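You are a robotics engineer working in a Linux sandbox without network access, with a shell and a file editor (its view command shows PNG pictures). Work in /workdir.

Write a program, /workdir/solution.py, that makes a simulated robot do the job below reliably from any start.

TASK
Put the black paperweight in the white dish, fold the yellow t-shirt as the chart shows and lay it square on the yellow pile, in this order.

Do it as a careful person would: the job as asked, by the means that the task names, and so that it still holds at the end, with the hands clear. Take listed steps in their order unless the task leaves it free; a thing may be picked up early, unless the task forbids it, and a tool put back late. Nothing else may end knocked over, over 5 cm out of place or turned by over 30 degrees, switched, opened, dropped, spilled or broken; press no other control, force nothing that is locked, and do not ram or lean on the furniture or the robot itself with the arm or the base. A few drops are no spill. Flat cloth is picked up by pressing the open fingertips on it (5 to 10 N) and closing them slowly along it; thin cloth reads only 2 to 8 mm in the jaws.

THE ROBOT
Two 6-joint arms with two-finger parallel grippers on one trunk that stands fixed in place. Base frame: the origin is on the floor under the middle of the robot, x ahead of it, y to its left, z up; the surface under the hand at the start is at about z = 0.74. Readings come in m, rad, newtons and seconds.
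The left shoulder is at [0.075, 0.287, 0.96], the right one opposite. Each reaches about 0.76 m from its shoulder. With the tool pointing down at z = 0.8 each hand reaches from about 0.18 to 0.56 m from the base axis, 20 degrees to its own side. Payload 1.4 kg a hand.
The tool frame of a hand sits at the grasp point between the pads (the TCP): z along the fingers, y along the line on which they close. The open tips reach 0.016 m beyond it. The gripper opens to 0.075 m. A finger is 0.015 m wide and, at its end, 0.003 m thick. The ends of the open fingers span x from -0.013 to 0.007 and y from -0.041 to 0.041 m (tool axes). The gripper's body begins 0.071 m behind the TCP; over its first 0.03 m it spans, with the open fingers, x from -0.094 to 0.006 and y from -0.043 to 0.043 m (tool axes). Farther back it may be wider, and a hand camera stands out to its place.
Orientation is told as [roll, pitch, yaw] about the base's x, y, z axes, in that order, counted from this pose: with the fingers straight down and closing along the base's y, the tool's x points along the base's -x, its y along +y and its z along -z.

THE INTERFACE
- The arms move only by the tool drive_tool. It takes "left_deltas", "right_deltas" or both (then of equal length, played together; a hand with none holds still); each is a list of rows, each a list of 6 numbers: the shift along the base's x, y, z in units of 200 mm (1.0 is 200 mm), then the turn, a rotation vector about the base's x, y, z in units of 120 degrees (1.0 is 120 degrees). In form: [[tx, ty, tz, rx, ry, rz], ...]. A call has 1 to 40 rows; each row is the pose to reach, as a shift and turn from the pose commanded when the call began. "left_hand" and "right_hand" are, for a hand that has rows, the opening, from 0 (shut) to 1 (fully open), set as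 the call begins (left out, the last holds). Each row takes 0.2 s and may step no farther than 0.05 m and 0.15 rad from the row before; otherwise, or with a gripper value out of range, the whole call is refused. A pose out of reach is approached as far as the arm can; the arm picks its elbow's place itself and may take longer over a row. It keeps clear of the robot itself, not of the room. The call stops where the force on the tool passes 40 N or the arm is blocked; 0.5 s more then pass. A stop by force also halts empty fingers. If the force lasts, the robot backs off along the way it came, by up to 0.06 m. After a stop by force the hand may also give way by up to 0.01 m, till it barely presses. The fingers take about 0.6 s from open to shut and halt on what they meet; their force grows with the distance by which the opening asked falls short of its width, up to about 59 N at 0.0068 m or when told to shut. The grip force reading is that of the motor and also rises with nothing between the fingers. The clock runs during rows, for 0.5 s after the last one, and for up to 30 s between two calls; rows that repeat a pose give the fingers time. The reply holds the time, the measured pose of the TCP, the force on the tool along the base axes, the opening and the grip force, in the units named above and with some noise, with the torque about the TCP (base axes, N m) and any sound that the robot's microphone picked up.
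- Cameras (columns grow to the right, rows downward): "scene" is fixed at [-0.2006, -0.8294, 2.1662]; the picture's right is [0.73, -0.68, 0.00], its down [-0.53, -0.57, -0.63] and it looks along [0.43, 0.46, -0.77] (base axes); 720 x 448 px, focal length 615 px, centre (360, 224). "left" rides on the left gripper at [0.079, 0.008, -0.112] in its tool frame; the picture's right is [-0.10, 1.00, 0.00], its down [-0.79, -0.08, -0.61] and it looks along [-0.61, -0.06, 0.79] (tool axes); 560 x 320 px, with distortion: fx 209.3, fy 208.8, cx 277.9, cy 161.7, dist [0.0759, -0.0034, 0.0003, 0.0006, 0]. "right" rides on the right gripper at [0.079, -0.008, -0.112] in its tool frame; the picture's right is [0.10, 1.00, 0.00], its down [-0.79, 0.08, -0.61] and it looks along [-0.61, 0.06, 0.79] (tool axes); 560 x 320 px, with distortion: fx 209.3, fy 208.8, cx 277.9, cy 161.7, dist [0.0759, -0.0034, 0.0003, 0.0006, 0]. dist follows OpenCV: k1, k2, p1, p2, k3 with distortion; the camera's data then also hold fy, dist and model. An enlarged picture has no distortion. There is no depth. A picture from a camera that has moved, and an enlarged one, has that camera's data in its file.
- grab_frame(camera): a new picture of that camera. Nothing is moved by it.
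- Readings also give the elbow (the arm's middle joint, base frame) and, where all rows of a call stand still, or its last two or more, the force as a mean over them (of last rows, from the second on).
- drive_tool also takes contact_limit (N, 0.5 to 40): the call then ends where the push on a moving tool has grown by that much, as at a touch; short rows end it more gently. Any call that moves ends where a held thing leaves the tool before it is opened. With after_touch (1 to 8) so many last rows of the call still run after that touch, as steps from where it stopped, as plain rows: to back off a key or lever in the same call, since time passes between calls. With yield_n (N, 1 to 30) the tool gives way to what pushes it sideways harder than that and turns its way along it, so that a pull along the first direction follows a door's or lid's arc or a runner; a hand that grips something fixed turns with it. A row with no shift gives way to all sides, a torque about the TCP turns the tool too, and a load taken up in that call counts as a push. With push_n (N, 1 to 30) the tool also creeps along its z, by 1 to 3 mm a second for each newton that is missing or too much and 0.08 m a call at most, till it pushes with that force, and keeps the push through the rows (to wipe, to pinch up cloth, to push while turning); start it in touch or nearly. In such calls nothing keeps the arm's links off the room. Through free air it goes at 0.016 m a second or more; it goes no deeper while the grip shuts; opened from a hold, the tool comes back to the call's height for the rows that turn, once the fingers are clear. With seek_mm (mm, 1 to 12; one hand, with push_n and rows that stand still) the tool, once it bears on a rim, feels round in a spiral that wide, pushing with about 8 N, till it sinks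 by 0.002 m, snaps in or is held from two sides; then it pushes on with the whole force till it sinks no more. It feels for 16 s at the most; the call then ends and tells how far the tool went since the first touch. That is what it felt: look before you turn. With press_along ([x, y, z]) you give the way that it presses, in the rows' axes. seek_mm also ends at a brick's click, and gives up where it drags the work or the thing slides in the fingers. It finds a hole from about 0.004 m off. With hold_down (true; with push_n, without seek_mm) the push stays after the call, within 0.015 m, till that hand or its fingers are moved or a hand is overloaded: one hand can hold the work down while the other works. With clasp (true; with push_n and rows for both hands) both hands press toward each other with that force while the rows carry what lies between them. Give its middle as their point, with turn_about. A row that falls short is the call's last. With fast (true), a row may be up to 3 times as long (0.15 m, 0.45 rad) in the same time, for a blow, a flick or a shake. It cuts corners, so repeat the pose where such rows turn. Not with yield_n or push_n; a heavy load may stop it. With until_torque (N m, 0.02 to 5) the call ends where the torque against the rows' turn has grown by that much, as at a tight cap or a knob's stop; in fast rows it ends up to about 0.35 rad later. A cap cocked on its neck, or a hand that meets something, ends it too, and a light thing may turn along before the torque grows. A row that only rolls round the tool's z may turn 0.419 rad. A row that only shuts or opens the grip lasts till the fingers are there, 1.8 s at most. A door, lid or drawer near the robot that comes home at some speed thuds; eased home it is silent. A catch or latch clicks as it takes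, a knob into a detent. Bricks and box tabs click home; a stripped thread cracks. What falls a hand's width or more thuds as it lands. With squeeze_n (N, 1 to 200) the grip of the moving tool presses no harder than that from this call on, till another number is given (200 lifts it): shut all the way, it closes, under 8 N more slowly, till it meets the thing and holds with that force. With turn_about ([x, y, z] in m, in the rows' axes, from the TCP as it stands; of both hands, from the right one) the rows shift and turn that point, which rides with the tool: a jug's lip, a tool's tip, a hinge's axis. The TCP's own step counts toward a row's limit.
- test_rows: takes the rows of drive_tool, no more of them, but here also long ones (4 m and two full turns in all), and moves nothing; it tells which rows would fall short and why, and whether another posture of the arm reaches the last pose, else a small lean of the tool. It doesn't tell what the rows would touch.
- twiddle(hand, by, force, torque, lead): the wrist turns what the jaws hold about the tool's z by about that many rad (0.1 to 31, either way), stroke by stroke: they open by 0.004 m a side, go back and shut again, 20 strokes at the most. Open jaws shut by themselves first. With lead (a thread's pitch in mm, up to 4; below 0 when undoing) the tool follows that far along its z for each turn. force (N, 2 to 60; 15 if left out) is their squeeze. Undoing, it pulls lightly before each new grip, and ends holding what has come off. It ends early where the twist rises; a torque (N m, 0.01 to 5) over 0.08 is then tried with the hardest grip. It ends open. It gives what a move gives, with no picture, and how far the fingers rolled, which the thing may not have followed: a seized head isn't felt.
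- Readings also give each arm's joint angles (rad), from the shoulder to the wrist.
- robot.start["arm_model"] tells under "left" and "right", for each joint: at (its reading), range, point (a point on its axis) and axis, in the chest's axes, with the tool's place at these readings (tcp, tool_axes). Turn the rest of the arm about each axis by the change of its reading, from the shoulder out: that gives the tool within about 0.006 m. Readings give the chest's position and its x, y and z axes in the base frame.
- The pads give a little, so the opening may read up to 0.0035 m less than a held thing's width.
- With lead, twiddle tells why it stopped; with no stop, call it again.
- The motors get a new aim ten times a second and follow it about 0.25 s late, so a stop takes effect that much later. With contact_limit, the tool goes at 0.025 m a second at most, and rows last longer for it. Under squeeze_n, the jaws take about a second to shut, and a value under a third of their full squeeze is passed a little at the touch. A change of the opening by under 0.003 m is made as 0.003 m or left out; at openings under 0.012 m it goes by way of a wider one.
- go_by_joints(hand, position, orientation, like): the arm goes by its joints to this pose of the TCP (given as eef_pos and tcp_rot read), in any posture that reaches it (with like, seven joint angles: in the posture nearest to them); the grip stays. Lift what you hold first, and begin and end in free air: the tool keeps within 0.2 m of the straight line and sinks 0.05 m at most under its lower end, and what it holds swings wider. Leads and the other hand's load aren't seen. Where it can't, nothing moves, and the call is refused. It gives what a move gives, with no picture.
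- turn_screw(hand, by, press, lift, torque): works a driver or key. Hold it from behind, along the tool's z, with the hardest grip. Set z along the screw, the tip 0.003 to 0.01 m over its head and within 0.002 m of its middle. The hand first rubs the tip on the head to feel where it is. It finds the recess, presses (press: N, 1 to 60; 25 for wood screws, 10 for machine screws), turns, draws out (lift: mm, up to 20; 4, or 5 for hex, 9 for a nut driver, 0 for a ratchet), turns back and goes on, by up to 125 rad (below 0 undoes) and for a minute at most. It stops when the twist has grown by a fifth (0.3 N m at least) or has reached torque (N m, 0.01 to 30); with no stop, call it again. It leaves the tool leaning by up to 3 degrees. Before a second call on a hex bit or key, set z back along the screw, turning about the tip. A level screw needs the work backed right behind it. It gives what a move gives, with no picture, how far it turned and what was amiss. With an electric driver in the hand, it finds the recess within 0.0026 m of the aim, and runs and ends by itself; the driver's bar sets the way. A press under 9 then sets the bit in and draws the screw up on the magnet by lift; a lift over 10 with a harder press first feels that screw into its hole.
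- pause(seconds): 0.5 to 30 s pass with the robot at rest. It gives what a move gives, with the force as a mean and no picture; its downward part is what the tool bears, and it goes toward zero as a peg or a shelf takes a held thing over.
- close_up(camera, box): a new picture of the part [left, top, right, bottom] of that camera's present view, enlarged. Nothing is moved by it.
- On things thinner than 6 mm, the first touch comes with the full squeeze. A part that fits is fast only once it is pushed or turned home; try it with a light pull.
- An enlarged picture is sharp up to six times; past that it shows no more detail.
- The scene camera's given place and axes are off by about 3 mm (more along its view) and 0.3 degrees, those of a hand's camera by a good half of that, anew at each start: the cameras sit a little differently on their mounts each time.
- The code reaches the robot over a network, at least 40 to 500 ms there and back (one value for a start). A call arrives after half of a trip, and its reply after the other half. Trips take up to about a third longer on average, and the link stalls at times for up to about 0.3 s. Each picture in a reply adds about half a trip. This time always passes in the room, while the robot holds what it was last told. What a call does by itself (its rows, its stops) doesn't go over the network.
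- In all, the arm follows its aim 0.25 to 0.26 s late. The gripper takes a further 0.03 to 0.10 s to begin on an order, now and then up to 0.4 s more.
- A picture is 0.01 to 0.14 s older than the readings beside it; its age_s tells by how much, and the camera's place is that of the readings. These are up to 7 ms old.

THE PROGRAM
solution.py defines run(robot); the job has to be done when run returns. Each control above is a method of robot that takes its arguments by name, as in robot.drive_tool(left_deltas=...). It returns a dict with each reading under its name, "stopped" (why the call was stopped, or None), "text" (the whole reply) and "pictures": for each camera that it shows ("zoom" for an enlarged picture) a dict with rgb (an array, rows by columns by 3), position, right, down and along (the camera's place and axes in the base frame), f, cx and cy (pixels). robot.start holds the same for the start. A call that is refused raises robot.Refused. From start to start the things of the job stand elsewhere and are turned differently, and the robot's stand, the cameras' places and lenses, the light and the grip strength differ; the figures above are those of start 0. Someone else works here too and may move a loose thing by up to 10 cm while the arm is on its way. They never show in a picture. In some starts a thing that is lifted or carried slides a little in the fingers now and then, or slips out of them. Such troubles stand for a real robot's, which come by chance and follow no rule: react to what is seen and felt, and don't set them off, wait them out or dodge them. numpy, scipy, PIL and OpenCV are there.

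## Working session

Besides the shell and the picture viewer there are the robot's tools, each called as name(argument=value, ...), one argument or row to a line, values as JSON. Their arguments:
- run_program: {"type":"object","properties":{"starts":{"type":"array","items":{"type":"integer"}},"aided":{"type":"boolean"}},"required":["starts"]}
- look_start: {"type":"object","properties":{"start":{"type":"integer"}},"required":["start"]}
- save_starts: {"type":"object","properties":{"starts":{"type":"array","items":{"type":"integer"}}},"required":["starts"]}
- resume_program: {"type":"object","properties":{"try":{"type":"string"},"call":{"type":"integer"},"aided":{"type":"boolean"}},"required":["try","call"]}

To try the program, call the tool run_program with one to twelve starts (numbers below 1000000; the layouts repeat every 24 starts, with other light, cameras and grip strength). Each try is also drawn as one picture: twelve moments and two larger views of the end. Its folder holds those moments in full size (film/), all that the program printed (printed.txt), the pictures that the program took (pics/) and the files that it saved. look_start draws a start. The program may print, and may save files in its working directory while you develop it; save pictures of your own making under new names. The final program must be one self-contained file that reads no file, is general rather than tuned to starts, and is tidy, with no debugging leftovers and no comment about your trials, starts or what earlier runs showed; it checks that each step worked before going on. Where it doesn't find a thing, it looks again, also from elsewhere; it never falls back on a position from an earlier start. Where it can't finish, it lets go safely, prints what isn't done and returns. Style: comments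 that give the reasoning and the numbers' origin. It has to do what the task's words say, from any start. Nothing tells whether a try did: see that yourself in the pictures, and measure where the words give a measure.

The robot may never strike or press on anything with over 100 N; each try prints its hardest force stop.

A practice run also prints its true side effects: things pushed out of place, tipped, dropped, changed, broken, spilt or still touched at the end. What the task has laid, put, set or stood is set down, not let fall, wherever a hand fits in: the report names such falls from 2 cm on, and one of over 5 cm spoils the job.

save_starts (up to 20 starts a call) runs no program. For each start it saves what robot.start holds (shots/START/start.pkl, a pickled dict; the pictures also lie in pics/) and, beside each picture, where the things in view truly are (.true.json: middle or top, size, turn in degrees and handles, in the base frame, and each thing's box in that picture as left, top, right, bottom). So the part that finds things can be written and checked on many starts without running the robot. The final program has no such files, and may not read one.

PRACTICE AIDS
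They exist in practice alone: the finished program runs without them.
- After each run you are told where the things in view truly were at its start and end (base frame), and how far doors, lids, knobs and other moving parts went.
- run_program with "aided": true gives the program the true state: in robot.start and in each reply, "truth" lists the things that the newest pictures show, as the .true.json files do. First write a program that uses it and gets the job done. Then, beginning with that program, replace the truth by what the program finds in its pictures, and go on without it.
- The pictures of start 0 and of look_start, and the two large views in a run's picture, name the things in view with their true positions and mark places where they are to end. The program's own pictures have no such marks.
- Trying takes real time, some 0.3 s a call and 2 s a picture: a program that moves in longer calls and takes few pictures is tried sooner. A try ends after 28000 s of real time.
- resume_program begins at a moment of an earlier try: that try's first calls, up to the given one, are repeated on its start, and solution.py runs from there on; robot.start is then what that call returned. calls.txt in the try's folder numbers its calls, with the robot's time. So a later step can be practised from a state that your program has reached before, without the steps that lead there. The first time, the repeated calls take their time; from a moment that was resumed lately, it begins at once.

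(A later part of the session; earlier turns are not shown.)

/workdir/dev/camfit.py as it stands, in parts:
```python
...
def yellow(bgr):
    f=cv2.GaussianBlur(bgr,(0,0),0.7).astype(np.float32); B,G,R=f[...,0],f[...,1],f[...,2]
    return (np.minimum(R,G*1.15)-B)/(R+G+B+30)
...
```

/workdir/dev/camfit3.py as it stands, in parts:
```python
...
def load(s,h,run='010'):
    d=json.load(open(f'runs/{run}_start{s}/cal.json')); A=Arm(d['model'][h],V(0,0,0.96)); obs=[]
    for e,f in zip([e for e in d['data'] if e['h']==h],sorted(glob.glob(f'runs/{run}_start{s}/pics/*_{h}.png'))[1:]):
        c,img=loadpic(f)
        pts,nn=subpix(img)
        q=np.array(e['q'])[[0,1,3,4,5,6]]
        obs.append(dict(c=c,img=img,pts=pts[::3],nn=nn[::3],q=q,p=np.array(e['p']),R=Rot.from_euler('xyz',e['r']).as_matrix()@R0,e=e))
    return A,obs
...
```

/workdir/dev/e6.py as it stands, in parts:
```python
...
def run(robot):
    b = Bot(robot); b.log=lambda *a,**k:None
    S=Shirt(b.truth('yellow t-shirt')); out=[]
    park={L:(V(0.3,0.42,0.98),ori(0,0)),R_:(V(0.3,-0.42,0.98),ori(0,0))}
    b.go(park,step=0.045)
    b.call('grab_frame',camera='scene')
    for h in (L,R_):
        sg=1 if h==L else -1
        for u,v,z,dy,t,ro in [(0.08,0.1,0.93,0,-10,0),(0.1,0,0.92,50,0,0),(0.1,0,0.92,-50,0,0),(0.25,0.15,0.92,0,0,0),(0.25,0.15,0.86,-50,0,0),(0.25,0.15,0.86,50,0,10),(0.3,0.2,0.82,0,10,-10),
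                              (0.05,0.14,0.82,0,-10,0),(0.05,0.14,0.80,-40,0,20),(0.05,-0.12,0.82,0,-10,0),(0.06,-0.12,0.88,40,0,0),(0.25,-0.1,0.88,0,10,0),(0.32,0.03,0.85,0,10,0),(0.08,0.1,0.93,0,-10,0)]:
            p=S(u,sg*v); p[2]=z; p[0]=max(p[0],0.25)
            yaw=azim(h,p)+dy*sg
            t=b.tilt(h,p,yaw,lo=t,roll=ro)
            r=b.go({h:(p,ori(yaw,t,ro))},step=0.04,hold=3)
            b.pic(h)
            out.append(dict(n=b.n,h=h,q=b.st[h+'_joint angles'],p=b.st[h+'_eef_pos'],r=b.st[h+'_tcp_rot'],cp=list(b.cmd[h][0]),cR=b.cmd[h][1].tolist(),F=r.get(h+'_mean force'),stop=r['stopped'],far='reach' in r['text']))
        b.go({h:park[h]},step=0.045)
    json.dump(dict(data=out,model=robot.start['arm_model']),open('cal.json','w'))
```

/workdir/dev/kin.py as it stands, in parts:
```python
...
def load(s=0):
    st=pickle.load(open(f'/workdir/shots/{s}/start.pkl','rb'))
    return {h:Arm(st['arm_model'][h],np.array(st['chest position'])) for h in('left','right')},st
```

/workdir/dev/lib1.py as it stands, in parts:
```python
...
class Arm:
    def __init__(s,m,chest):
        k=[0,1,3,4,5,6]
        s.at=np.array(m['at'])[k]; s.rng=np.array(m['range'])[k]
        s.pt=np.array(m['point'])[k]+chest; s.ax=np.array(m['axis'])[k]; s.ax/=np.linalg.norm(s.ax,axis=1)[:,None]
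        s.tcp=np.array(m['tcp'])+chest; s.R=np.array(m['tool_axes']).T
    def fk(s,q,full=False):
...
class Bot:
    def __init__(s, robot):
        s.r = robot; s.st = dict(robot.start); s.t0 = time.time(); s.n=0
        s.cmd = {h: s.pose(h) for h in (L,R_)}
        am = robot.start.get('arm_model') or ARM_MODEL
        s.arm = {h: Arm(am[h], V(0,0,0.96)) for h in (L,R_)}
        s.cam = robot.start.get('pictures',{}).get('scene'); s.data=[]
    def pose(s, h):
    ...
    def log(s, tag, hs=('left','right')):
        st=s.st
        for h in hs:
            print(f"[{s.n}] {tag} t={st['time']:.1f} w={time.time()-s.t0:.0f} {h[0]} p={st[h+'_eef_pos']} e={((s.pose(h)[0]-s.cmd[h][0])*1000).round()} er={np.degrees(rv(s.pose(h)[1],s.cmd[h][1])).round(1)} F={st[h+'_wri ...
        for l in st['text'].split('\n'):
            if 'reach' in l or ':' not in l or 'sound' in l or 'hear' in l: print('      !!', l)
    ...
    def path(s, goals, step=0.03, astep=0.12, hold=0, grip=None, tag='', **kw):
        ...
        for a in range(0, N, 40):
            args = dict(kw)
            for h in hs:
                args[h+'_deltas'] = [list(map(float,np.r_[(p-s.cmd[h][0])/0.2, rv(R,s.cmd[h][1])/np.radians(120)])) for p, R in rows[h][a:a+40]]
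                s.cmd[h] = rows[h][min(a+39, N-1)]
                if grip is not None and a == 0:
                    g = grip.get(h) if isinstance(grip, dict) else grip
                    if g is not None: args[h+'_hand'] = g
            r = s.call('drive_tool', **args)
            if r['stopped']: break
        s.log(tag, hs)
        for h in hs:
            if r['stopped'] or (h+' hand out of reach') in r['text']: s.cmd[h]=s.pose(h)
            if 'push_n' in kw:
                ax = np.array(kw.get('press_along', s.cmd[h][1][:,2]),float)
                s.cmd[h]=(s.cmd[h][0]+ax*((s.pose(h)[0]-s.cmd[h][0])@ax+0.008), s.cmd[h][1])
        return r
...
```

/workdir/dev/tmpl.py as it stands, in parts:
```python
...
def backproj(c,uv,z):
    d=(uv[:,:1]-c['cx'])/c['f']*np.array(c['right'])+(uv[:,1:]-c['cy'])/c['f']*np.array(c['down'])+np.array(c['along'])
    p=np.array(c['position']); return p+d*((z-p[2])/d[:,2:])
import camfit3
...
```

View /tmp/sheet.png

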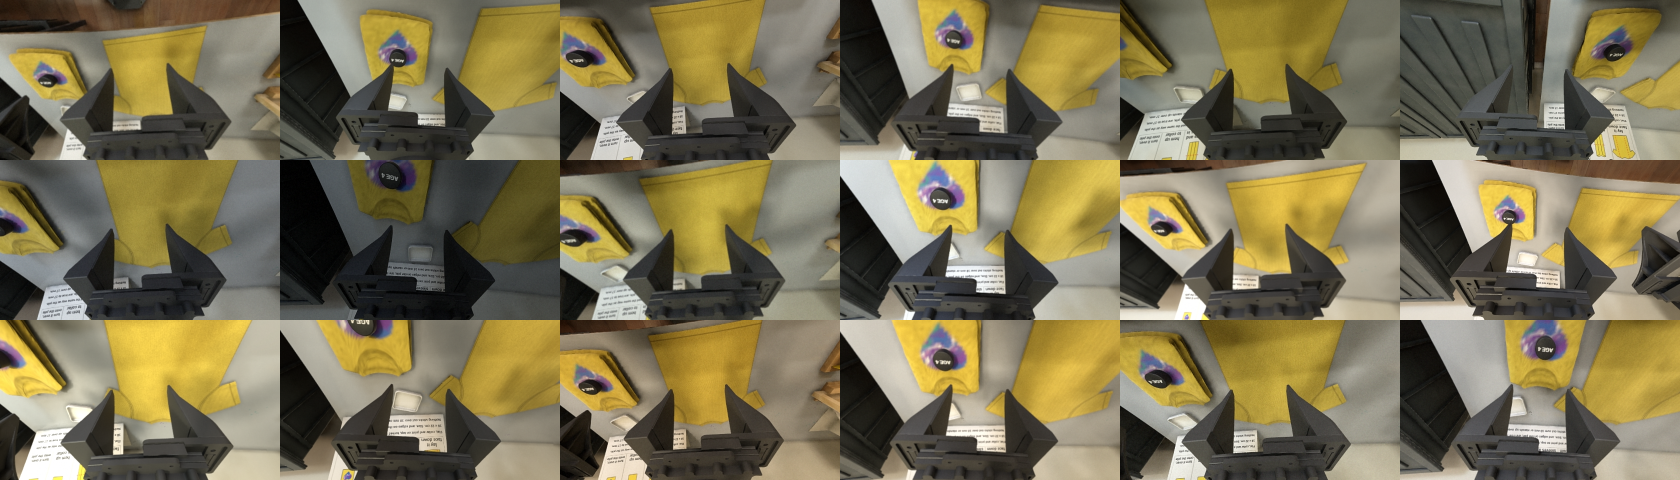

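```bash
cd /workdir; cat > dev/core.py <<'E'
from collections import namedtuple

import cv2
import numpy as np
from scipy.optimize import least_squares
from scipy.spatial import cKDTree
from scipy.spatial.transform import Rotation

LEFT, RIGHT = "left", "right"
SIDE = {LEFT: 1, RIGHT: -1}
TABLE = 0.74
FULL_OPENING = 0.075
UP = np.array([0.0, 0.0, 1.0])
# Tool axes with the fingers straight down and closing along the base's y.
FINGERS_DOWN = np.diag([-1.0, 1.0, -1.0])
# The middle of the fingers' ends, in the tool frame (from the robot's description).
TIP = np.array([-0.003, 0.0, 0.016])

# The joints act as springs (N m/rad) behind dry friction, which leaves each so many
# rad short of its aim. Both follow from comparing the commands with the readings.
STIFFNESS = np.array([80.0, 80.0, 80.0, 13.0, 10.0, 10.0])
FRICTION = np.array([0.003, 0.020, 0.012, 0.010, 0.011, 0.011])

# A goal for a hand: where the fingertips truly are, the tool's axes, and how hard (N)
# the tips press down.
Pose = namedtuple("Pose", "tip axes press", defaults=[0.0])


class Trouble(Exception):
    """A step did not work and cannot be put right."""


def vec(*values):
    return np.array(values, float)


def unit(v):
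    return v / np.linalg.norm(v)


def rotation(rotvec):
    return cv2.Rodrigues(np.asarray(rotvec, float))[0]


def turn_between(a, b):
    """The rotation vector that takes the axes a to the axes b."""
    return Rotation.from_matrix(b @ a.T).as_rotvec()


def heading(degrees):
    return vec(np.cos(np.radians(degrees)), np.sin(np.radians(degrees)), 0)


def bearing(v):
    return np.degrees(np.arctan2(v[1], v[0]))


def tool_axes(yaw, tilt=0.0, roll=0.0):
    """Fingers down, their tips swung toward the heading yaw by tilt and to its left by
    roll (degrees). With no roll the jaws close on a level line across that heading."""
    turn = Rotation.from_euler("ZXY", [yaw, roll, -tilt], degrees=True)
    return turn.as_matrix() @ FINGERS_DOWN


class Frame:
    """A place on the table: u runs along the heading yaw, v to its left."""

    def __init__(self, x, y, yaw):
        self.origin, self.yaw = vec(x, y, TABLE), yaw
        self.u, self.v = heading(yaw), heading(yaw + 90)

    def __call__(self, u, v, height=0.0):
        return self.origin + u * self.u + v * self.v + height * UP

    def local(self, points):
        return (np.asarray(points) - self.origin) @ np.c_[self.u, self.v]


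class Arm:
    """The kinematics of one arm, as read and as it truly is."""

    # The true arm differs from the read one by an offset of each joint (6 values), by
    # a shift of the fingertips in mid reach (3) and one of the camera on its mount (3).
    # These are their usual sizes, from the robot's description.
    USUAL_ERROR = np.r_[np.radians([0.8, 0.8, 0.8, 2.5, 2.5, 2.0]), 0.005, 0.005, 0.0015, [0.002] * 3]

    def __init__(self, name, model, chest):
        self.name = name
        self.joints = [i for i, (low, high) in enumerate(model["range"]) if high > low]
        self.zero, self.limits, self.points, self.axes = (
            np.array(model[key])[self.joints] for key in ("at", "range", "point", "axis"))
        self.points = self.points + chest
        self.axes /= np.linalg.norm(self.axes, axis=1, keepdims=True)
        self.tcp = np.array(model["tcp"]) + chest
        self.tool = Rotation.from_matrix(np.array(model["tool_axes"]).T).as_matrix()
        self.base = self.points[0] * [1, 1, 0]
        self.error = np.zeros(12)
        self.mid_jacobian = np.zeros((3, 6))
        ahead = -20 * SIDE[name]
        self.mid, _ = self.solve(Pose(self.base + 0.45 * heading(ahead) + TABLE * UP, tool_axes(ahead)), self.zero)
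        self.mid_jacobian = self.read_pose(self.mid)[2][:3]

    def read_pose(self, q):
        """The TCP, the tool's axes and the fingertips' Jacobian that the readings q imply."""
        turn, shift, points, axes = np.eye(3), np.zeros(3), [], []
        for point, axis, angle in zip(self.points, self.axes, q - self.zero):
            points.append(turn @ point + shift)
            axes.append(turn @ axis)
            turn = turn @ rotation(axis * angle)
            shift = points[-1] - turn @ point
        tcp, tool, axes = turn @ self.tcp + shift, turn @ self.tool, np.array(axes)
        return tcp, tool, np.r_[np.cross(axes, tcp + tool @ TIP - np.array(points)).T, axes.T]

    def true_pose(self, q, error=None):
        """The true fingertips, tool axes and Jacobian at the readings q."""
        error = self.error if error is None else error
        tcp, tool, jacobian = self.read_pose(q + error[:6])
        return tcp + tool @ TIP + error[6:9] - self.mid_jacobian @ error[:6], tool, jacobian

    def solve(self, pose, q, margin=0.0):
        """The readings that bring the hand truly to the pose, and by how much they miss it."""
        low, high = self.limits[:, 0] + margin, self.limits[:, 1] - margin
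        # The elbow is nearly straight at 0.5 rad, and the arm then follows badly.
        low[2] = 0.45 + margin
        weight = np.repeat([1.0, 0.3], 3)
        for _ in range(40):
            tip, tool, jacobian = self.true_pose(q)
            miss = weight * np.r_[pose.tip - tip, turn_between(tool, pose.axes)]
            if np.abs(miss).max() < 1e-4:
                break
            jacobian = weight[:, None] * jacobian
            step = jacobian.T @ np.linalg.solve(jacobian @ jacobian.T + 1e-4 * np.eye(6), miss)
            q = np.clip(q + step * min(1.0, 0.4 / np.abs(step).max()), low, high)
        return q, np.linalg.norm(miss)

    def reaches(self, pose):
        return self.solve(pose, self.mid, margin=0.05)[1] < 1e-3

    def bearing(self, point):
        return bearing(point - self.base)


class Hands:
    """Moves both arms through true fingertip poses."""

    def __init__(self, robot):
        self.robot, self.state = robot, dict(robot.start)
        chest = np.array(self.state["chest position"])
        self.arm = {h: Arm(h, self.state["arm_model"][h], chest) for h in SIDE}
        self.command, self.aim, self.lead, self.goal = {}, {}, {}, {}
        for hand in SIDE:
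            self.start_from_reading(hand)

    def call(self, control, **arguments):
        reply = getattr(self.robot, control)(**arguments)
        self.state.update(reply)
        return reply

    def angles(self, hand):
        return np.array(self.state[hand + "_joint angles"])[self.arm[hand].joints]

    def reading(self, hand):
        turn = Rotation.from_euler("xyz", self.state[hand + "_tcp_rot"]).as_matrix()
        return np.array(self.state[hand + "_eef_pos"]), turn @ FINGERS_DOWN

    def where(self, hand):
        return Pose(*self.arm[hand].true_pose(self.angles(hand))[:2])

    def opening(self, hand):
        return self.state[hand + "_opening"]

    def start_from_reading(self, hand):
        """At the start and after a stop the robot's command is its measured pose."""
        self.command[hand] = self.reading(hand)
        self.aim[hand], self.lead[hand] = self.angles(hand), np.zeros(6)
        self.goal[hand] = self.where(hand)

    def command_for(self, hand, pose):
        """The pose to command so that the soft joints end at the wanted one: each is
        led by its friction, and wound up by the torque that the press takes."""
        arm = self.arm[hand]
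        q, _ = arm.solve(pose, self.aim[hand])
        q = q - arm.true_pose(q)[2][2] * pose.press / STIFFNESS
        # The friction changes sides within the first 0.004 rad of a move.
        self.lead[hand] = np.clip(self.lead[hand] + (q - self.aim[hand]) / 0.002, -1, 1)
        self.aim[hand] = q
        return arm.read_pose(q + FRICTION * self.lead[hand])[:2]

    def move(self, paths, speed=0.2, opening=None, rest=0, **options):
        """Takes the hands together through their lists of poses, at no more than speed
        (m/s), and stays for rest rows. The opening (m) is set first. Returns why the
        robot stopped short, or None."""
        paths = {h: [path] if isinstance(path, Pose) else path for h, path in paths.items()}
        rows = {h: [] for h in paths}
        for ends in zip(*paths.values()):
            starts = [self.goal[h] for h in paths]
            # A row lasts 0.2 s. A turn of 1 rad counts as a way of 0.25 m.
            way = max(max(np.linalg.norm(b.tip - a.tip), 0.25 * np.linalg.norm(turn_between(a.axes, b.axes)),
                          0.004 * abs(b.press - a.press)) for a, b in zip(starts, ends))
            steps = max(1, int(np.ceil(way / (0.2 * speed))))
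            for step in range(1, steps + 1):
                aims = [self.command_for(h, between(a, b, step / steps)) for h, a, b in zip(paths, starts, ends)]
                lasts = [rows[h][-1] if rows[h] else self.command[h] for h in paths]
                # The robot takes steps of up to 0.05 m and 0.15 rad.
                parts = max(max(np.linalg.norm(b[0] - a[0]) / 0.049, np.linalg.norm(turn_between(a[1], b[1])) / 0.147)
                            for a, b in zip(lasts, aims))
                parts = max(1, int(np.ceil(parts)))
                for hand, a, b in zip(paths, lasts, aims):
                    rows[hand] += [between(Pose(*a), Pose(*b), (i + 1) / parts)[:2] for i in range(parts)]
            self.goal.update(zip(paths, ends))
        for hand in paths:
            rows[hand] += rows[hand][-1:] * rest
            if opening is not None:
                options[hand + "_hand"] = (opening[hand] if isinstance(opening, dict) else opening) / FULL_OPENING
        while any(rows.values()):
            for hand in paths:
                tcp, tool = self.command[hand]
                part, rows[hand] = rows[hand][:40], rows[hand][40:]
                options[hand + "_deltas"] = [
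                    np.r_[(p - tcp) / 0.2, turn_between(tool, axes) / np.radians(120)].tolist() for p, axes in part]
                self.command[hand] = part[-1]
            reply = self.call("drive_tool", **options)
            if reply["stopped"]:
                for hand in paths:
                    self.start_from_reading(hand)
                return reply["stopped"]
        return None

    def shift(self, hands, by, **options):
        return self.move({h: Pose(self.goal[h].tip + by, self.goal[h].axes) for h in hands}, **options)

    def set_opening(self, hands, opening, **options):
        return self.move({h: self.goal[h] for h in hands}, opening=opening, **options)

    def reachable(self, hand, tip, yaw, least=0.0, most=50.0, roll=0.0):
        """The pose at tip with the least outward tilt that the arm reaches."""
        for tilt in np.arange(least, most + 1, 2.5):
            pose = Pose(tip, tool_axes(yaw, tilt, roll))
            if self.arm[hand].reaches(pose):
                break
        return pose

    def look(self, hand):
        picture = self.call("grab_frame", camera=hand)["pictures"][hand]
        return View(picture, self.arm[hand], self.angles(hand), *self.reading(hand))


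def between(a, b, share):
    return Pose(a.tip + share * (b.tip - a.tip), rotation(share * turn_between(a.axes, b.axes)) @ a.axes,
                a.press + share * (b.press - a.press))


# ---------------------------------------------------------------------------- seeing

# Lack of blue, as a share of the brightness: about 0.28 on the cloth and under 0.08 on
# the table, whatever the light. The cloth's edge is half way.
YELLOW = 0.165


def sample(image, pixels):
    """The image's values at these (column, row) places; pixel centres lie at halves."""
    at = np.asarray(pixels, np.float32) - 0.5
    flat = at.ndim == 2
    values = cv2.remap(image, at[None] if flat else at, None, cv2.INTER_LINEAR, borderMode=cv2.BORDER_CONSTANT)
    return values[0] if flat else values


class View:
    """A picture of a hand camera, placed by the present calibration of its arm."""

    def __init__(self, picture, arm, angles, tcp, tool):
        self.arm, self.angles = arm, angles
        self.mount = tool.T @ (picture["position"] - tcp) - TIP
        self.mount_axes = tool.T @ np.c_[picture["right"], picture["down"], picture["along"]]
        self.lens = np.array([[picture["f"], 0, picture["cx"]],
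                              [0, picture.get("fy", picture["f"]), picture["cy"]], [0, 0, 1]])
        self.distortion = np.array(picture.get("dist", np.zeros(5)), float)
        self.rgb = cv2.GaussianBlur(picture["rgb"].astype(np.float32), (0, 0), 0.7)
        red, green, blue = cv2.split(self.rgb)
        self.yellow = (np.minimum(red, 1.15 * green) - blue) / (red + green + blue + 30)
        self.yellow[green < 0.72 * red] = 0  # brown wood is no cloth
        self.edge_rays, self.beside_rays = self.cloth_edges()

    def camera(self, error=None):
        error = self.arm.error if error is None else error
        tip, tool, _ = self.arm.true_pose(self.angles, error)
        return tip + tool @ (self.mount + error[9:]), tool @ self.mount_axes

    def rays(self, pixels):
        if not len(pixels):
            return np.zeros((0, 3))
        flat = cv2.undistortPoints(np.asarray(pixels, float).reshape(-1, 1, 2), self.lens, self.distortion)[:, 0]
        return np.c_[flat, np.ones(len(flat))]

    def on_plane(self, rays, z, error=None):
        """Where the rays meet the height z; rays near the horizon end far away."""
        place, axes = self.camera(error)
        rays = rays @ axes.T
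        return place + rays * ((place[2] - z) / np.maximum(-rays[:, 2], 0.05))[:, None]

    def pixels(self, points):
        place, axes = self.camera()
        seen = (points - place) @ axes
        flat = seen[..., :2] / np.maximum(seen[..., 2:], 1e-3)
        square = (flat ** 2).sum(-1, keepdims=True)
        # The tangential terms move a point by under half a pixel; past the picture's
        # corners the radial ones would fold back.
        k1, k2 = self.distortion[:2]
        flat = flat * np.where(square < 4, 1 + k1 * square + k2 * square ** 2, 2)
        return flat * np.diag(self.lens)[:2] + self.lens[:2, 2]

    def cloth_edges(self):
        """Rays to where yellow cloth borders on the table, and to one pixel farther out."""
        contours, _ = cv2.findContours((self.yellow > YELLOW).astype(np.uint8), cv2.RETR_LIST, cv2.CHAIN_APPROX_NONE)
        points = [contour[::2, 0] + 0.5 for contour in contours if len(contour) > 60]
        if not points:
            return np.zeros((2, 0, 3))
        points = np.vstack(points)
        smooth = cv2.GaussianBlur(self.yellow, (0, 0), 1.2)
        outward = -np.c_[sample(cv2.Sobel(smooth, -1, 1, 0), points), sample(cv2.Sobel(smooth, -1, 0, 1), points)]
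        outward /= np.linalg.norm(outward, axis=1, keepdims=True) + 1e-9
        here, next_out = sample(self.yellow, points), sample(self.yellow, points + outward)
        points = points + outward * np.clip((here - YELLOW) / np.maximum(here - next_out, 1e-3), 0, 1.5)[:, None]
        # The table is about 0.8 as bright as the cloth, the fingers in front of it 0.3.
        inside, outside = (sample(self.rgb, points + side * outward)[:, 1] for side in (-3, 3))
        good = (outside > 0.55 * inside) & (sample(self.yellow, points + 4 * outward) < 0.75 * YELLOW)
        good &= (points > 4).all(1) & (points < np.array(self.yellow.shape[::-1]) - 4).all(1)
        return self.rays(points[good]), self.rays(points[good] + outward[good])

    def outline(self, low, high):
        """The cloth's edges in the base frame, for cloth that bulges between the heights
        low and high: the camera sees the foot of a side that faces it, else the top.
        Gives the points, their outward normals and the size of a pixel across each."""
        place = self.camera()[0]
        points = self.on_plane(self.edge_rays, high)
        along = np.cross(self.edge_rays, np.c_[(self.beside_rays - self.edge_rays)[:, 1::-1] * [1, -1], 0 * points[:, 0]])
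        normals = along @ self.camera()[1].T * [1, 1, 0]
        across = self.on_plane(self.beside_rays, high) - points
        pixel = (across * normals).sum(1) / (np.linalg.norm(normals, axis=1) + 1e-12)
        normals = normals * (np.sign(pixel) / (np.linalg.norm(normals, axis=1) + 1e-12))[:, None]
        heights = np.where(((place - points) * normals).sum(1) > 0, low, high)
        return self.on_plane(self.edge_rays, heights), normals, np.abs(pixel) + 1e-9


class Shape:
    """A closed outline, as close points with their outward normals."""

    def __init__(self, corners):
        self.corners = np.array(corners, float)
        points, normals = [], []
        for a, b in zip(self.corners, np.roll(self.corners, -1, axis=0)):
            count = max(1, int(np.linalg.norm(b - a) / 0.002))
            points += [a + (b - a) * (i + 0.5) / count for i in range(count)]
            normals += [unit(vec(a[1] - b[1], b[0] - a[0]))] * count
        self.points, self.normals = np.array(points), np.array(normals)
        # Edges that face another way count as farther off: 0.03 m for a radian.
        self.tree = cKDTree(np.c_[self.points, 0.03 * self.normals])

    def match(self, frame, points, normals, gate):
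        """Which edge points lie within gate of this outline, and the nearest place on it."""
        local, facing = frame.local(points), frame.local(frame.origin + normals)
        nearest = self.tree.query(np.c_[local, 0.03 * facing])[1]
        good = np.linalg.norm(local - self.points[nearest], axis=1) < gate
        return good & ((facing * self.normals[nearest]).sum(1) > 0.8), nearest


# Half of the flat shirt's outline (u from the hem, v from the middle), as the cameras
# measure it: hem corner, armpit, cuff, shoulder, collar.
HALF_SHIRT = [(0, 0.1668), (0.262, 0.1672), (0.249, 0.205), (0.341, 0.262), (0.392, 0.180), (0.420, 0.108),
              (0.432, 0.078), (0.446, 0.055), (0.439, 0.036), (0.434, 0.015)]
FLAT_SHIRT = Shape(HALF_SHIRT + [(u, -v) for u, v in HALF_SHIRT[::-1]])
SHIRT_HEIGHTS = TABLE + 0.001, TABLE + 0.004


def calibrate(views, shirt, gates, anchor=None):
    """Fits the flat shirt's place and the errors of the arms to the views together.
    Returns the shirt's frame and the number of edge points that agree with it."""
    arms = list({view.arm.name: view.arm for view in views}.values())
    usual = np.tile(Arm.USUAL_ERROR, len(arms))
    for gate in gates:
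        matches = []
        for view in views:
            points, normals, pixel = view.outline(*SHIRT_HEIGHTS)
            good, nearest = FLAT_SHIRT.match(shirt, points, normals, gate + 2 * pixel)
            # Neighbouring points err alike, so each counts as much less sure than a pixel.
            doubt = 4 * np.hypot(pixel[good], 0.001)
            matches.append((view, view.edge_rays[good], points[good, 2], nearest[good], doubt))

        def misfit(x):
            frame, errors = Frame(*x[:3]), dict(zip(arms, x[3:].reshape(-1, 12)))
            parts = []
            for view, rays, heights, nearest, doubt in matches:
                off = frame.local(view.on_plane(rays, heights, errors[view.arm])) - FLAT_SHIRT.points[nearest]
                off = (off * FLAT_SHIRT.normals[nearest]).sum(1)
                parts.append(off / doubt / (1 + (3 * off / gate) ** 2) ** 0.25)
            if anchor is not None: parts.append((x[:3] - anchor) / [0.0005, 0.0005, 0.1])
            return np.concatenate(parts + [x[3:] / usual])

        x = np.concatenate([shirt.origin[:2], [shirt.yaw]] + [arm.error for arm in arms])
        x = least_squares(misfit, x, x_scale=np.r_[0.01, 0.01, 1.0, usual], max_nfev=3).x
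        shirt = Frame(*x[:3])
        for arm, error in zip(arms, x[3:].reshape(-1, 12)):
            arm.error = error
    return shirt, [len(match[1]) for match in matches]


def rough_shirt(view):
    """Where the flat shirt's outline best covers the edges in this view."""
    points, normals, _ = view.outline(*SHIRT_HEIGHTS)
    near = np.linalg.norm(points - view.camera()[0], axis=1) < 0.6
    points, normals = points[near], normals[near]
    best, cell = (0, None), 0.01
    # Each edge point votes for the places of the hem's middle that would explain it.
    for yaw in range(-20, 21, 4):
        frame = Frame(0, 0, yaw)
        axes = np.array([frame.u[:2], frame.v[:2]])
        seen, known = np.nonzero(normals[:, :2] @ (FLAT_SHIRT.normals[::5] @ axes).T > 0.96)
        places = points[seen, :2] - FLAT_SHIRT.points[::5][known] @ axes
        votes, xs, ys = np.histogram2d(*places.T, bins=(np.arange(0, 0.6, cell), np.arange(-0.4, 0.6, cell)))
        votes = cv2.GaussianBlur(votes, (0, 0), 1.5)
        i, j = np.unravel_index(votes.argmax(), votes.shape)
        if votes[i, j] > best[0]:
            best = votes[i, j], Frame(xs[i] + cell / 2, ys[j] + cell / 2, yaw)
    return best[1]
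E
cat > dev/off.py <<'E'
import sys,json,glob,pickle,time
sys.path.insert(0,'/workdir/dev')
from core import *
np.set_printoptions(precision=4, suppress=True, linewidth=170)
def truth(s,name):
    for c in ('scene','left','right'):
        r=[o for o in json.load(open(f'/workdir/shots/{s}/pics/000_{c}.true.json'))['things'] if o['name']==name]
        if r: return max(r,key=lambda o:o.get('centre',[0,0,0])[2])
def true_shirt(T):
    c=np.array(T['own_corners']); o=(c[0]+c[1])/2; return Frame(o[0],o[1],bearing((c[2]+c[3])/2-o))
def loadpic(f):
    c={k:(np.array(v) if isinstance(v,list) else v) for k,v in json.load(open(f[:-4]+'.json')).items()}; c['rgb']=cv2.imread(f)[...,::-1].copy(); return c
def views010(s):
    d=json.load(open(f'/workdir/runs/010_start{s}/cal.json')); V={}
    for h in SIDE:
        A=Arm(h,d['model'][h],vec(0,0,0.96)); V[h]=[]
        for e,f in zip([e for e in d['data'] if e['h']==h],sorted(glob.glob(f'/workdir/runs/010_start{s}/pics/*_{h}.png'))[1:]):
            V[h].append(View(loadpic(f),A,np.array(e['q'])[A.joints],np.array(e['p']),Rotation.from_euler('xyz',e['r']).as_matrix()@FINGERS_DOWN))
    return V
E
cat > dev/t1.py <<'E'
from off import *
for s in (5,4,27,24,2,3):
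    V=views010(s); T=true_shirt(truth(s,'yellow t-shirt')); t0=time.time()
    S=rough_shirt(V[LEFT][0]); e=lambda S:np.r_[(S.origin-T.origin)[:2]*1e3,S.yaw-T.yaw].round(1)
    print(s,'rough',e(S),e(rough_shirt(V[RIGHT][0])),end=' ')
    vs=[]
    for k in (0,1,3,8):
        vs+=[V[LEFT][k],V[RIGHT][k]]
        S,n=calibrate(vs,S,(0.06,0.04,0.02,0.01) if k==0 else (0.025,0.01,0.005))
        print(e(S),end=' ')
    print('%.1fs'%(time.time()-t0),n)
    tips={h:np.array([v.arm.true_pose(v.angles)[0] for v in V[h]]) for h in SIDE}; ax={h:[v.arm.true_pose(v.angles)[1] for v in V[h]] for h in SIDE}
    loc={h:np.c_[S.local(tips[h]),tips[h][:,2]] for h in SIDE}
    S2,n=calibrate(V[LEFT]+V[RIGHT],S,(0.01,0.005,0.004))
    for h in SIDE:
        t2=np.array([v.arm.true_pose(v.angles)[0] for v in V[h]]); d=(np.c_[S2.local(t2),t2[:,2]]-loc[h])*1e3
        da=[np.degrees(np.linalg.norm(turn_between(a,v.arm.true_pose(v.angles)[1]))) for a,v in zip(ax[h],V[h])]
        print('   ',h[0],e(S2),'4 vs all: max',np.abs(d).max(0).round(1),'deg %.1f'%max(da),np.degrees(V[h][0].arm.error[:6]).round(1),(V[h][0].arm.error[6:]*1e3).round(1))
E
python3 dev/t1.py
```

```text
5 rough [-15.5  28.5   0.2] [-5.5 -1.5  0.2] [-0.2  5.2 -0.2] [0.7 6.2 0.2] [-0.2  8.1 -0.8] [ 0.3  5.8 -1. ] 0.7s [246, 319, 258, 259, 268, 210, 319, 267]
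    l [ 1.4  7.3 -0.9] 4 vs all: max [1.2 2.2 1.8] deg 0.3 [-0.8  1.6 -0.2 -6.1 -3.7 -1.4] [ 0.8 -5.1 -1.7  1.3  0.6 -2.9]
    r [ 1.4  7.3 -0.9] 4 vs all: max [2.2 1.7 2.8] deg 0.4 [-0.7  0.1 -0.9  0.5  0.8 -0.7] [-0.8  5.1 -2.2 -1.9 -0.7 -3. ]
4 rough [ -0.5 -11.5  -0.5] [  9.5 -31.5   3.5] [ 1.  -8.2  1.2] [ 0.7 -7.4  0.8] [-0.8 -7.   0.5] [-1.  -5.7  0.3] 0.7s [223, 302, 245, 250, 259, 269, 291, 248]
    l [-1.9 -4.6  0.2] 4 vs all: max [4.1 2.4 2.9] deg 0.5 [-0.2  0.4  0.3  1.3  1.  -0.3] [ 1.4  0.9 -1.6  2.8 -0.9 -4.6]
    r [-1.9 -4.6  0.2] 4 vs all: max [1.4 2.5 2.4] deg 0.4 [ 0.   1.6 -1.5 -2.5 -2.6  2.7] [-1.4 -0.9 -3.1  1.3 -1.3  0.3]
27 rough [  5.  -11.    1.3] [-15.  -21.    1.3] [-0.5 -6.5  0. ] [-0.9 -6.1  0.9] [-1.5 -6.2  0.8] [-1.3 -5.8  0.6] 0.7s [252, 309, 266, 268, 275, 214, 221, 224]
    l [-4.3 -5.3  0.3] 4 vs all: max [7.8 2.7 2.5] deg 0.6 [ 0.   0.4  0.1  1.4  1.  -1.2] [ 0.3  1.1 -2.3  3.4 -0.8 -4.1]
    r [-4.3 -5.3  0.3] 4 vs all: max [1.2 0.5 2.2] deg 0.2 [ 0.   0.2 -0.6 -0.9  0.6 -1.2] [-0.3 -1.1 -2.1  0.8 -0.6 -1.6]
24 rough [-2.  11.  -3.3] [ -2.  -29.    4.7] [ 0.8 -1.5 -0. ] [ 0.1 -1.7  0.2] [-1.  -1.4  0.1] [-1.4 -2.  -0.3] 0.8s [211, 316, 288, 264, 276, 223, 270, 246]
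    l [-0.9 -2.5 -0.1] 4 vs all: max [1.4 1.1 1.7] deg 0.2 [-0.3  0.7  0.1  1.  -1.1  2.5] [ 0.5  0.3 -2.6 -0.  -1.1 -1.9]
    r [-0.9 -2.5 -0.1] 4 vs all: max [1.5 1.  0.9] deg 0.4 [-0.2 -0.1 -0.4 -0.7 -0.8  1.8] [-0.5 -0.3 -1.3  2.3 -0.8 -1.2]
2 rough [-44.    3.5   1.4] [ -4.  -36.5   5.4] [-19.6 -10.2   3.1] [-25.5 -12.4   3.3] [-23.6 -13.6   2. ] [-21.   -7.1   1. ] 0.7s [173, 247, 141, 272, 34, 239, 217, 218]
    l [-23.5  -7.4   1.2] 4 vs all: max [7.7 3.9 1.2] deg 0.7 [-1.6  0.3  1.1 -1.9 -1.1  0.5] [14.  -0.7 -0.8 -0.4 -0.5 -3.3]
    r [-23.5  -7.4   1.2] 4 vs all: max [4.7 4.3 5.2] deg 0.9 [ 0.3  1.4 -0.8 -2.6 -1.9  0.9] [-14.    0.7  -2.2   2.7  -0.3  -3.1]
3 rough [  5.  -11.    1.3] [ -5.  -11.    1.3] [ 2.1 -4.3  0.1] [ 1.5 -3.6  0.3] [-0.4 -4.3  0.4] [-1.7 -3.7  0.1] 0.7s [271, 338, 267, 273, 268, 216, 204, 265]
    l [-3.7 -3.8  0.2] 4 vs all: max [6.5 1.6 2.1] deg 0.5 [ 0.2  0.4  0.2  1.3  1.2 -1. ] [ 0.2  1.9 -0.5  2.1 -1.2 -5.4]
    r [-3.7 -3.8  0.2] 4 vs all: max [1.4 2.8 2.8] deg 0.7 [ 0.2  0.3 -1.4 -0.7  1.  -0.7] [-0.2 -1.9 -2.   3.7 -0.4 -2.2]
```

```bash
cd /workdir; cat > dev/dbg.py <<'E'

# ---- development helpers
import time, json
np.set_printoptions(precision=4, suppress=True, linewidth=190)
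KEYS = __KEYS__
class Dbg(Hands):
    def __init__(s, robot):
        super().__init__(robot); s.n=0; s.t0=time.time(); s.f=open('log.txt','w'); s.scene=robot.start.get('pictures',{}).get('scene'); s.tr={}; s.note(robot.start)
        p=np.r_[robot.start['left_eef_pos'],robot.start['right_eef_pos']]
        s.start=min(KEYS,key=lambda k:np.linalg.norm(p-KEYS[k]))
    def note(s,r):
        for o in r.get('truth',[]):
            if o['name']=='folded yellow t-shirt' and o['centre'][2]<0.76: continue
            s.tr[o['name']]=o
    def say(s,*a): print(*a,file=s.f,flush=True)
    def call(s, control, **kw):
        r=super().call(control,**kw); s.n+=1; s.note(r)
        for l in r['text'].split('\n'):
            if 'reach' in l or 'stopped' in l or 'sound' in l or 'hear' in l or 'left the' in l: s.say(f'   !![{s.n}]',l[:330])
        return r
    def move(s, paths, tag='', **kw):
        r=super().move(paths,**kw)
        if tag: s.say(f"[{s.n}] {tag:8} t={s.state['time']:.0f} w={time.time()-s.t0:.0f} "+' | '.join(f"{h[0]} {s.where(h).tip.round(3)} e={((s.where(h).tip-s.goal[h].tip)*1e3).round().astype(int)} {np.degrees(np.linalg.norm(turn_between(s.where(h).axes,s.goal[h].axes))):.0f}d F={np.round(s.state[h+'_wrist_force']).astype(int)} o={s.opening(h)*1e3:.1f}" for h in paths))
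        return r
    def zoom(s, p, half=0.15):
        if s.scene is None: s.scene = s.call('grab_frame',camera='scene')['pictures']['scene']
        c = s.scene
        d = np.array(p)-c['position']; z = d@c['along']
        u = c['cx']+c['f']*(d@c['right'])/z; v = c['cy']+c['f']*(d@c['down'])/z; w = c['f']*half/z
        try: s.call('close_up', camera='scene', box=[int(max(0,u-w*1.6)), int(max(0,v-w)), int(min(720,u+w*1.6)), int(min(448,v+w))])
        except Exception as e: s.say('zoom',e)
    def tips(s,h,name=None):
        p=s.call('close_up',camera=h,box=[170,60,390,200])['pictures']['zoom']
        if name: s.save(name,p['rgb'])
    def save(s,name,rgb): cv2.imwrite(f'{s.n:03d}_{name}.png',np.clip(rgb,0,255).astype(np.uint8)[...,::-1])
    def true_shirt(s):
        c=np.array(s.tr['yellow t-shirt']['own_corners']); o=(c[0]+c[1])/2; return Frame(o[0],o[1],bearing((c[2]+c[3])/2-o))
    def top(s,name,views,F,u=(-0.05,0.5),v=(-0.28,0.28),z=0.005,marks=()):
        U,W=np.meshgrid(np.arange(u[1],u[0],-0.001),np.arange(v[1],v[0],-0.001),indexing='ij')
        P=F.origin+U[...,None]*F.u+W[...,None]*F.v+z*UP; out=[]
        for w in views:
            im=np.clip(sample(w.rgb,w.pixels(P)),0,255).astype(np.uint8)
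            for m in marks: cv2.polylines(im,[np.array([((v[1]-b)*1e3,(u[1]-a)*1e3) for a,b in m]).round().astype(np.int32)],True,(255,0,0),1)
            out.append(im)
        s.save(name,np.hstack(out))
E
cat > dev/build.py <<'E'
import sys,glob,pickle,os
K={}
for d in glob.glob('/workdir/shots/*/start.pkl'):
    st=pickle.load(open(d,'rb')); K[int(d.split('/')[-2])]=list(st['left_eef_pos'])+list(st['right_eef_pos'])
s=''.join(open(f'/workdir/dev/{n}.py').read() for n in sys.argv[1:]).replace('__KEYS__',repr(K))
compile(s,'solution.py','exec'); open('/workdir/solution.py','w').write(s)
E
cat > dev/e7.py <<'E'

def survey(b):
    b.move({LEFT:b.reachable(LEFT,vec(0.38,0.24,0.94),-75),RIGHT:b.reachable(RIGHT,vec(0.36,-0.14,0.94),80)},rest=1,tag='v1')
    views=[b.look(h) for h in SIDE]
    S=rough_shirt(views[0]); T=b.true_shirt(); anchor=np.r_[T.origin[:2],T.yaw]
    S,n=calibrate(views,S,(0.06,0.04,0.02,0.01))
    e=lambda S:np.r_[(S.origin-T.origin)[:2]*1e3,S.yaw-T.yaw].round(1)
    b.say('shirt',e(S),n)
    for u,v,z,turn,tilt in ((0.27,0.19,0.87,-40,0),(0.12,0.15,0.9,30,-5),(0.09,0.16,0.83,-40,-10)):
        g={}
        for h,sg in SIDE.items():
            p=S(u,sg*v,z-TABLE); p[0]=max(p[0],0.27); g[h]=b.reachable(h,p,b.arm[h].bearing(p)+sg*turn,tilt)
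        b.move(g,rest=1,tag='v')
        views+=[b.look(h) for h in SIDE]
        S,n=calibrate(views,S,(0.025,0.01,0.005)); b.say('shirt',e(S),n)
    S,n=calibrate(views,S,(0.01,0.005),anchor)
    b.say('cal',{h:b.arm[h].error.round(5).tolist() for h in SIDE})
    return S
def settle(b,hands):
    """one correction of the resting error"""
    off={h:b.where(h).tip-b.goal[h].tip for h in hands}
    return off
def pinch(b,g,opening,force=7):
    hs=list(g)
    b.move({h:Pose(p.tip+0.05*UP,p.axes) for h,p in g.items()},opening=opening,tag='above')
    b.move({h:Pose(p.tip+0.012*UP,p.axes) for h,p in g.items()},speed=0.1,tag='low')
    for h in hs: b.tips(h,'a'+h[0])
    b.move({h:[p,Pose(p.tip,p.axes,force)] for h,p in g.items()},speed=0.06,tag='press')
    b.set_opening(hs,0,squeeze_n=30,rest=3,tag='pinch')
    for h in hs: b.tips(h,'b'+h[0])
VAR={1:(0.008,0.03,0,0.02),25:(0.014,0.022,0,0.02),6:(0.002,0.036,0,0.02),30:(0.008,0.03,35,0.02),3:(0.008,0.03,0,0.055),27:(0.014,0.022,0,0.055),11:(0.002,0.036,35,0.055),24:(0.005,0.022,0,0.055)}
def side(b,S,sg,fold=0.09):
    inside,opening,roll,along=VAR[b.start]
    tip,low=vec(0.341,0.262),vec(0.249,0.205); t=unit(low-tip); n=vec(-t[1],t[0]); n*=-np.sign(n[1])
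    far=tip+along*t+inside*n
    near=vec(max(0.015,(0.19 if sg<0 else 0.228)-S.origin[0]),0.1668-(inside if sg<0 else 0.009))
    G={LEFT:far,RIGHT:near}
    def pose(h,s,lift=0):
        u,v=G[h]; r=v-fold
        z=0.001+lift+np.interp(s,[0,0.1,0.3,0.5,0.7,0.9,1],np.array([0,0.35,0.68,0.75,0.55,0.2,0])*r+np.array([0,5,10,12,12,12,8])*1e-3)
        p=S(u,sg*(v-2*r*s),z)
        if h==LEFT: return b.reachable(h,p,S.yaw+sg*31 if (sg<0 or s<0.01) else S.yaw+31-45*s,least=10,most=47)
        if sg<0: return b.reachable(h,p,S.yaw+10,least=-15 if p[0]<0.26 else 0,roll=-roll*min(1,1.5*s))
        return b.reachable(h,p,85,least=20,most=47)
    pinch(b,{h:pose(h,0) for h in G},opening)
    b.move({h:[pose(h,s) for s in (0,0.1,0.3,0.5)] for h in G},speed=0.12,tag='half')
    b.zoom(S(0.22,0),0.2)
    for h in G: b.tips(h,'c'+h[0])
    b.move({h:[pose(h,s) for s in (0.7,0.9,1)] for h in G},speed=0.12,tag='over')
    b.set_opening(G,0.025,tag='open')
    b.move({h:pose(h,1,0.06) for h in G},tag='up')
    b.zoom(S(0.22,0),0.2)
    b.move({LEFT:b.reachable(LEFT,S(0.3,0.12,0.17),-70),RIGHT:b.reachable(RIGHT,S(0.1,-0.15,0.17),80)},opening=0.075,rest=1,tag='away')
    b.top('top',[b.look(h) for h in SIDE],S,marks=[[(0,0.09),(0.43,0.09),(0.43,-0.09),(0,-0.09)]])
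    b.say(b.tr['yellow t-shirt'])
def run(robot):
    b=Dbg(robot); S=survey(b)
    b.move({LEFT:b.reachable(LEFT,S(0.3,0.0,0.12),-25),RIGHT:b.reachable(RIGHT,vec(0.27,S.origin[1]-0.2,0.84),10)},tag='ready')
    side(b,S,-1)
    b.move({LEFT:b.reachable(LEFT,S(0.3,0.24,0.12),20),RIGHT:b.reachable(RIGHT,vec(0.28,S.origin[1]+0.05,0.86),85)},tag='ready')
    side(b,S,1)
E
python3 dev/build.py core dbg e7
```

```text
(no output)
```

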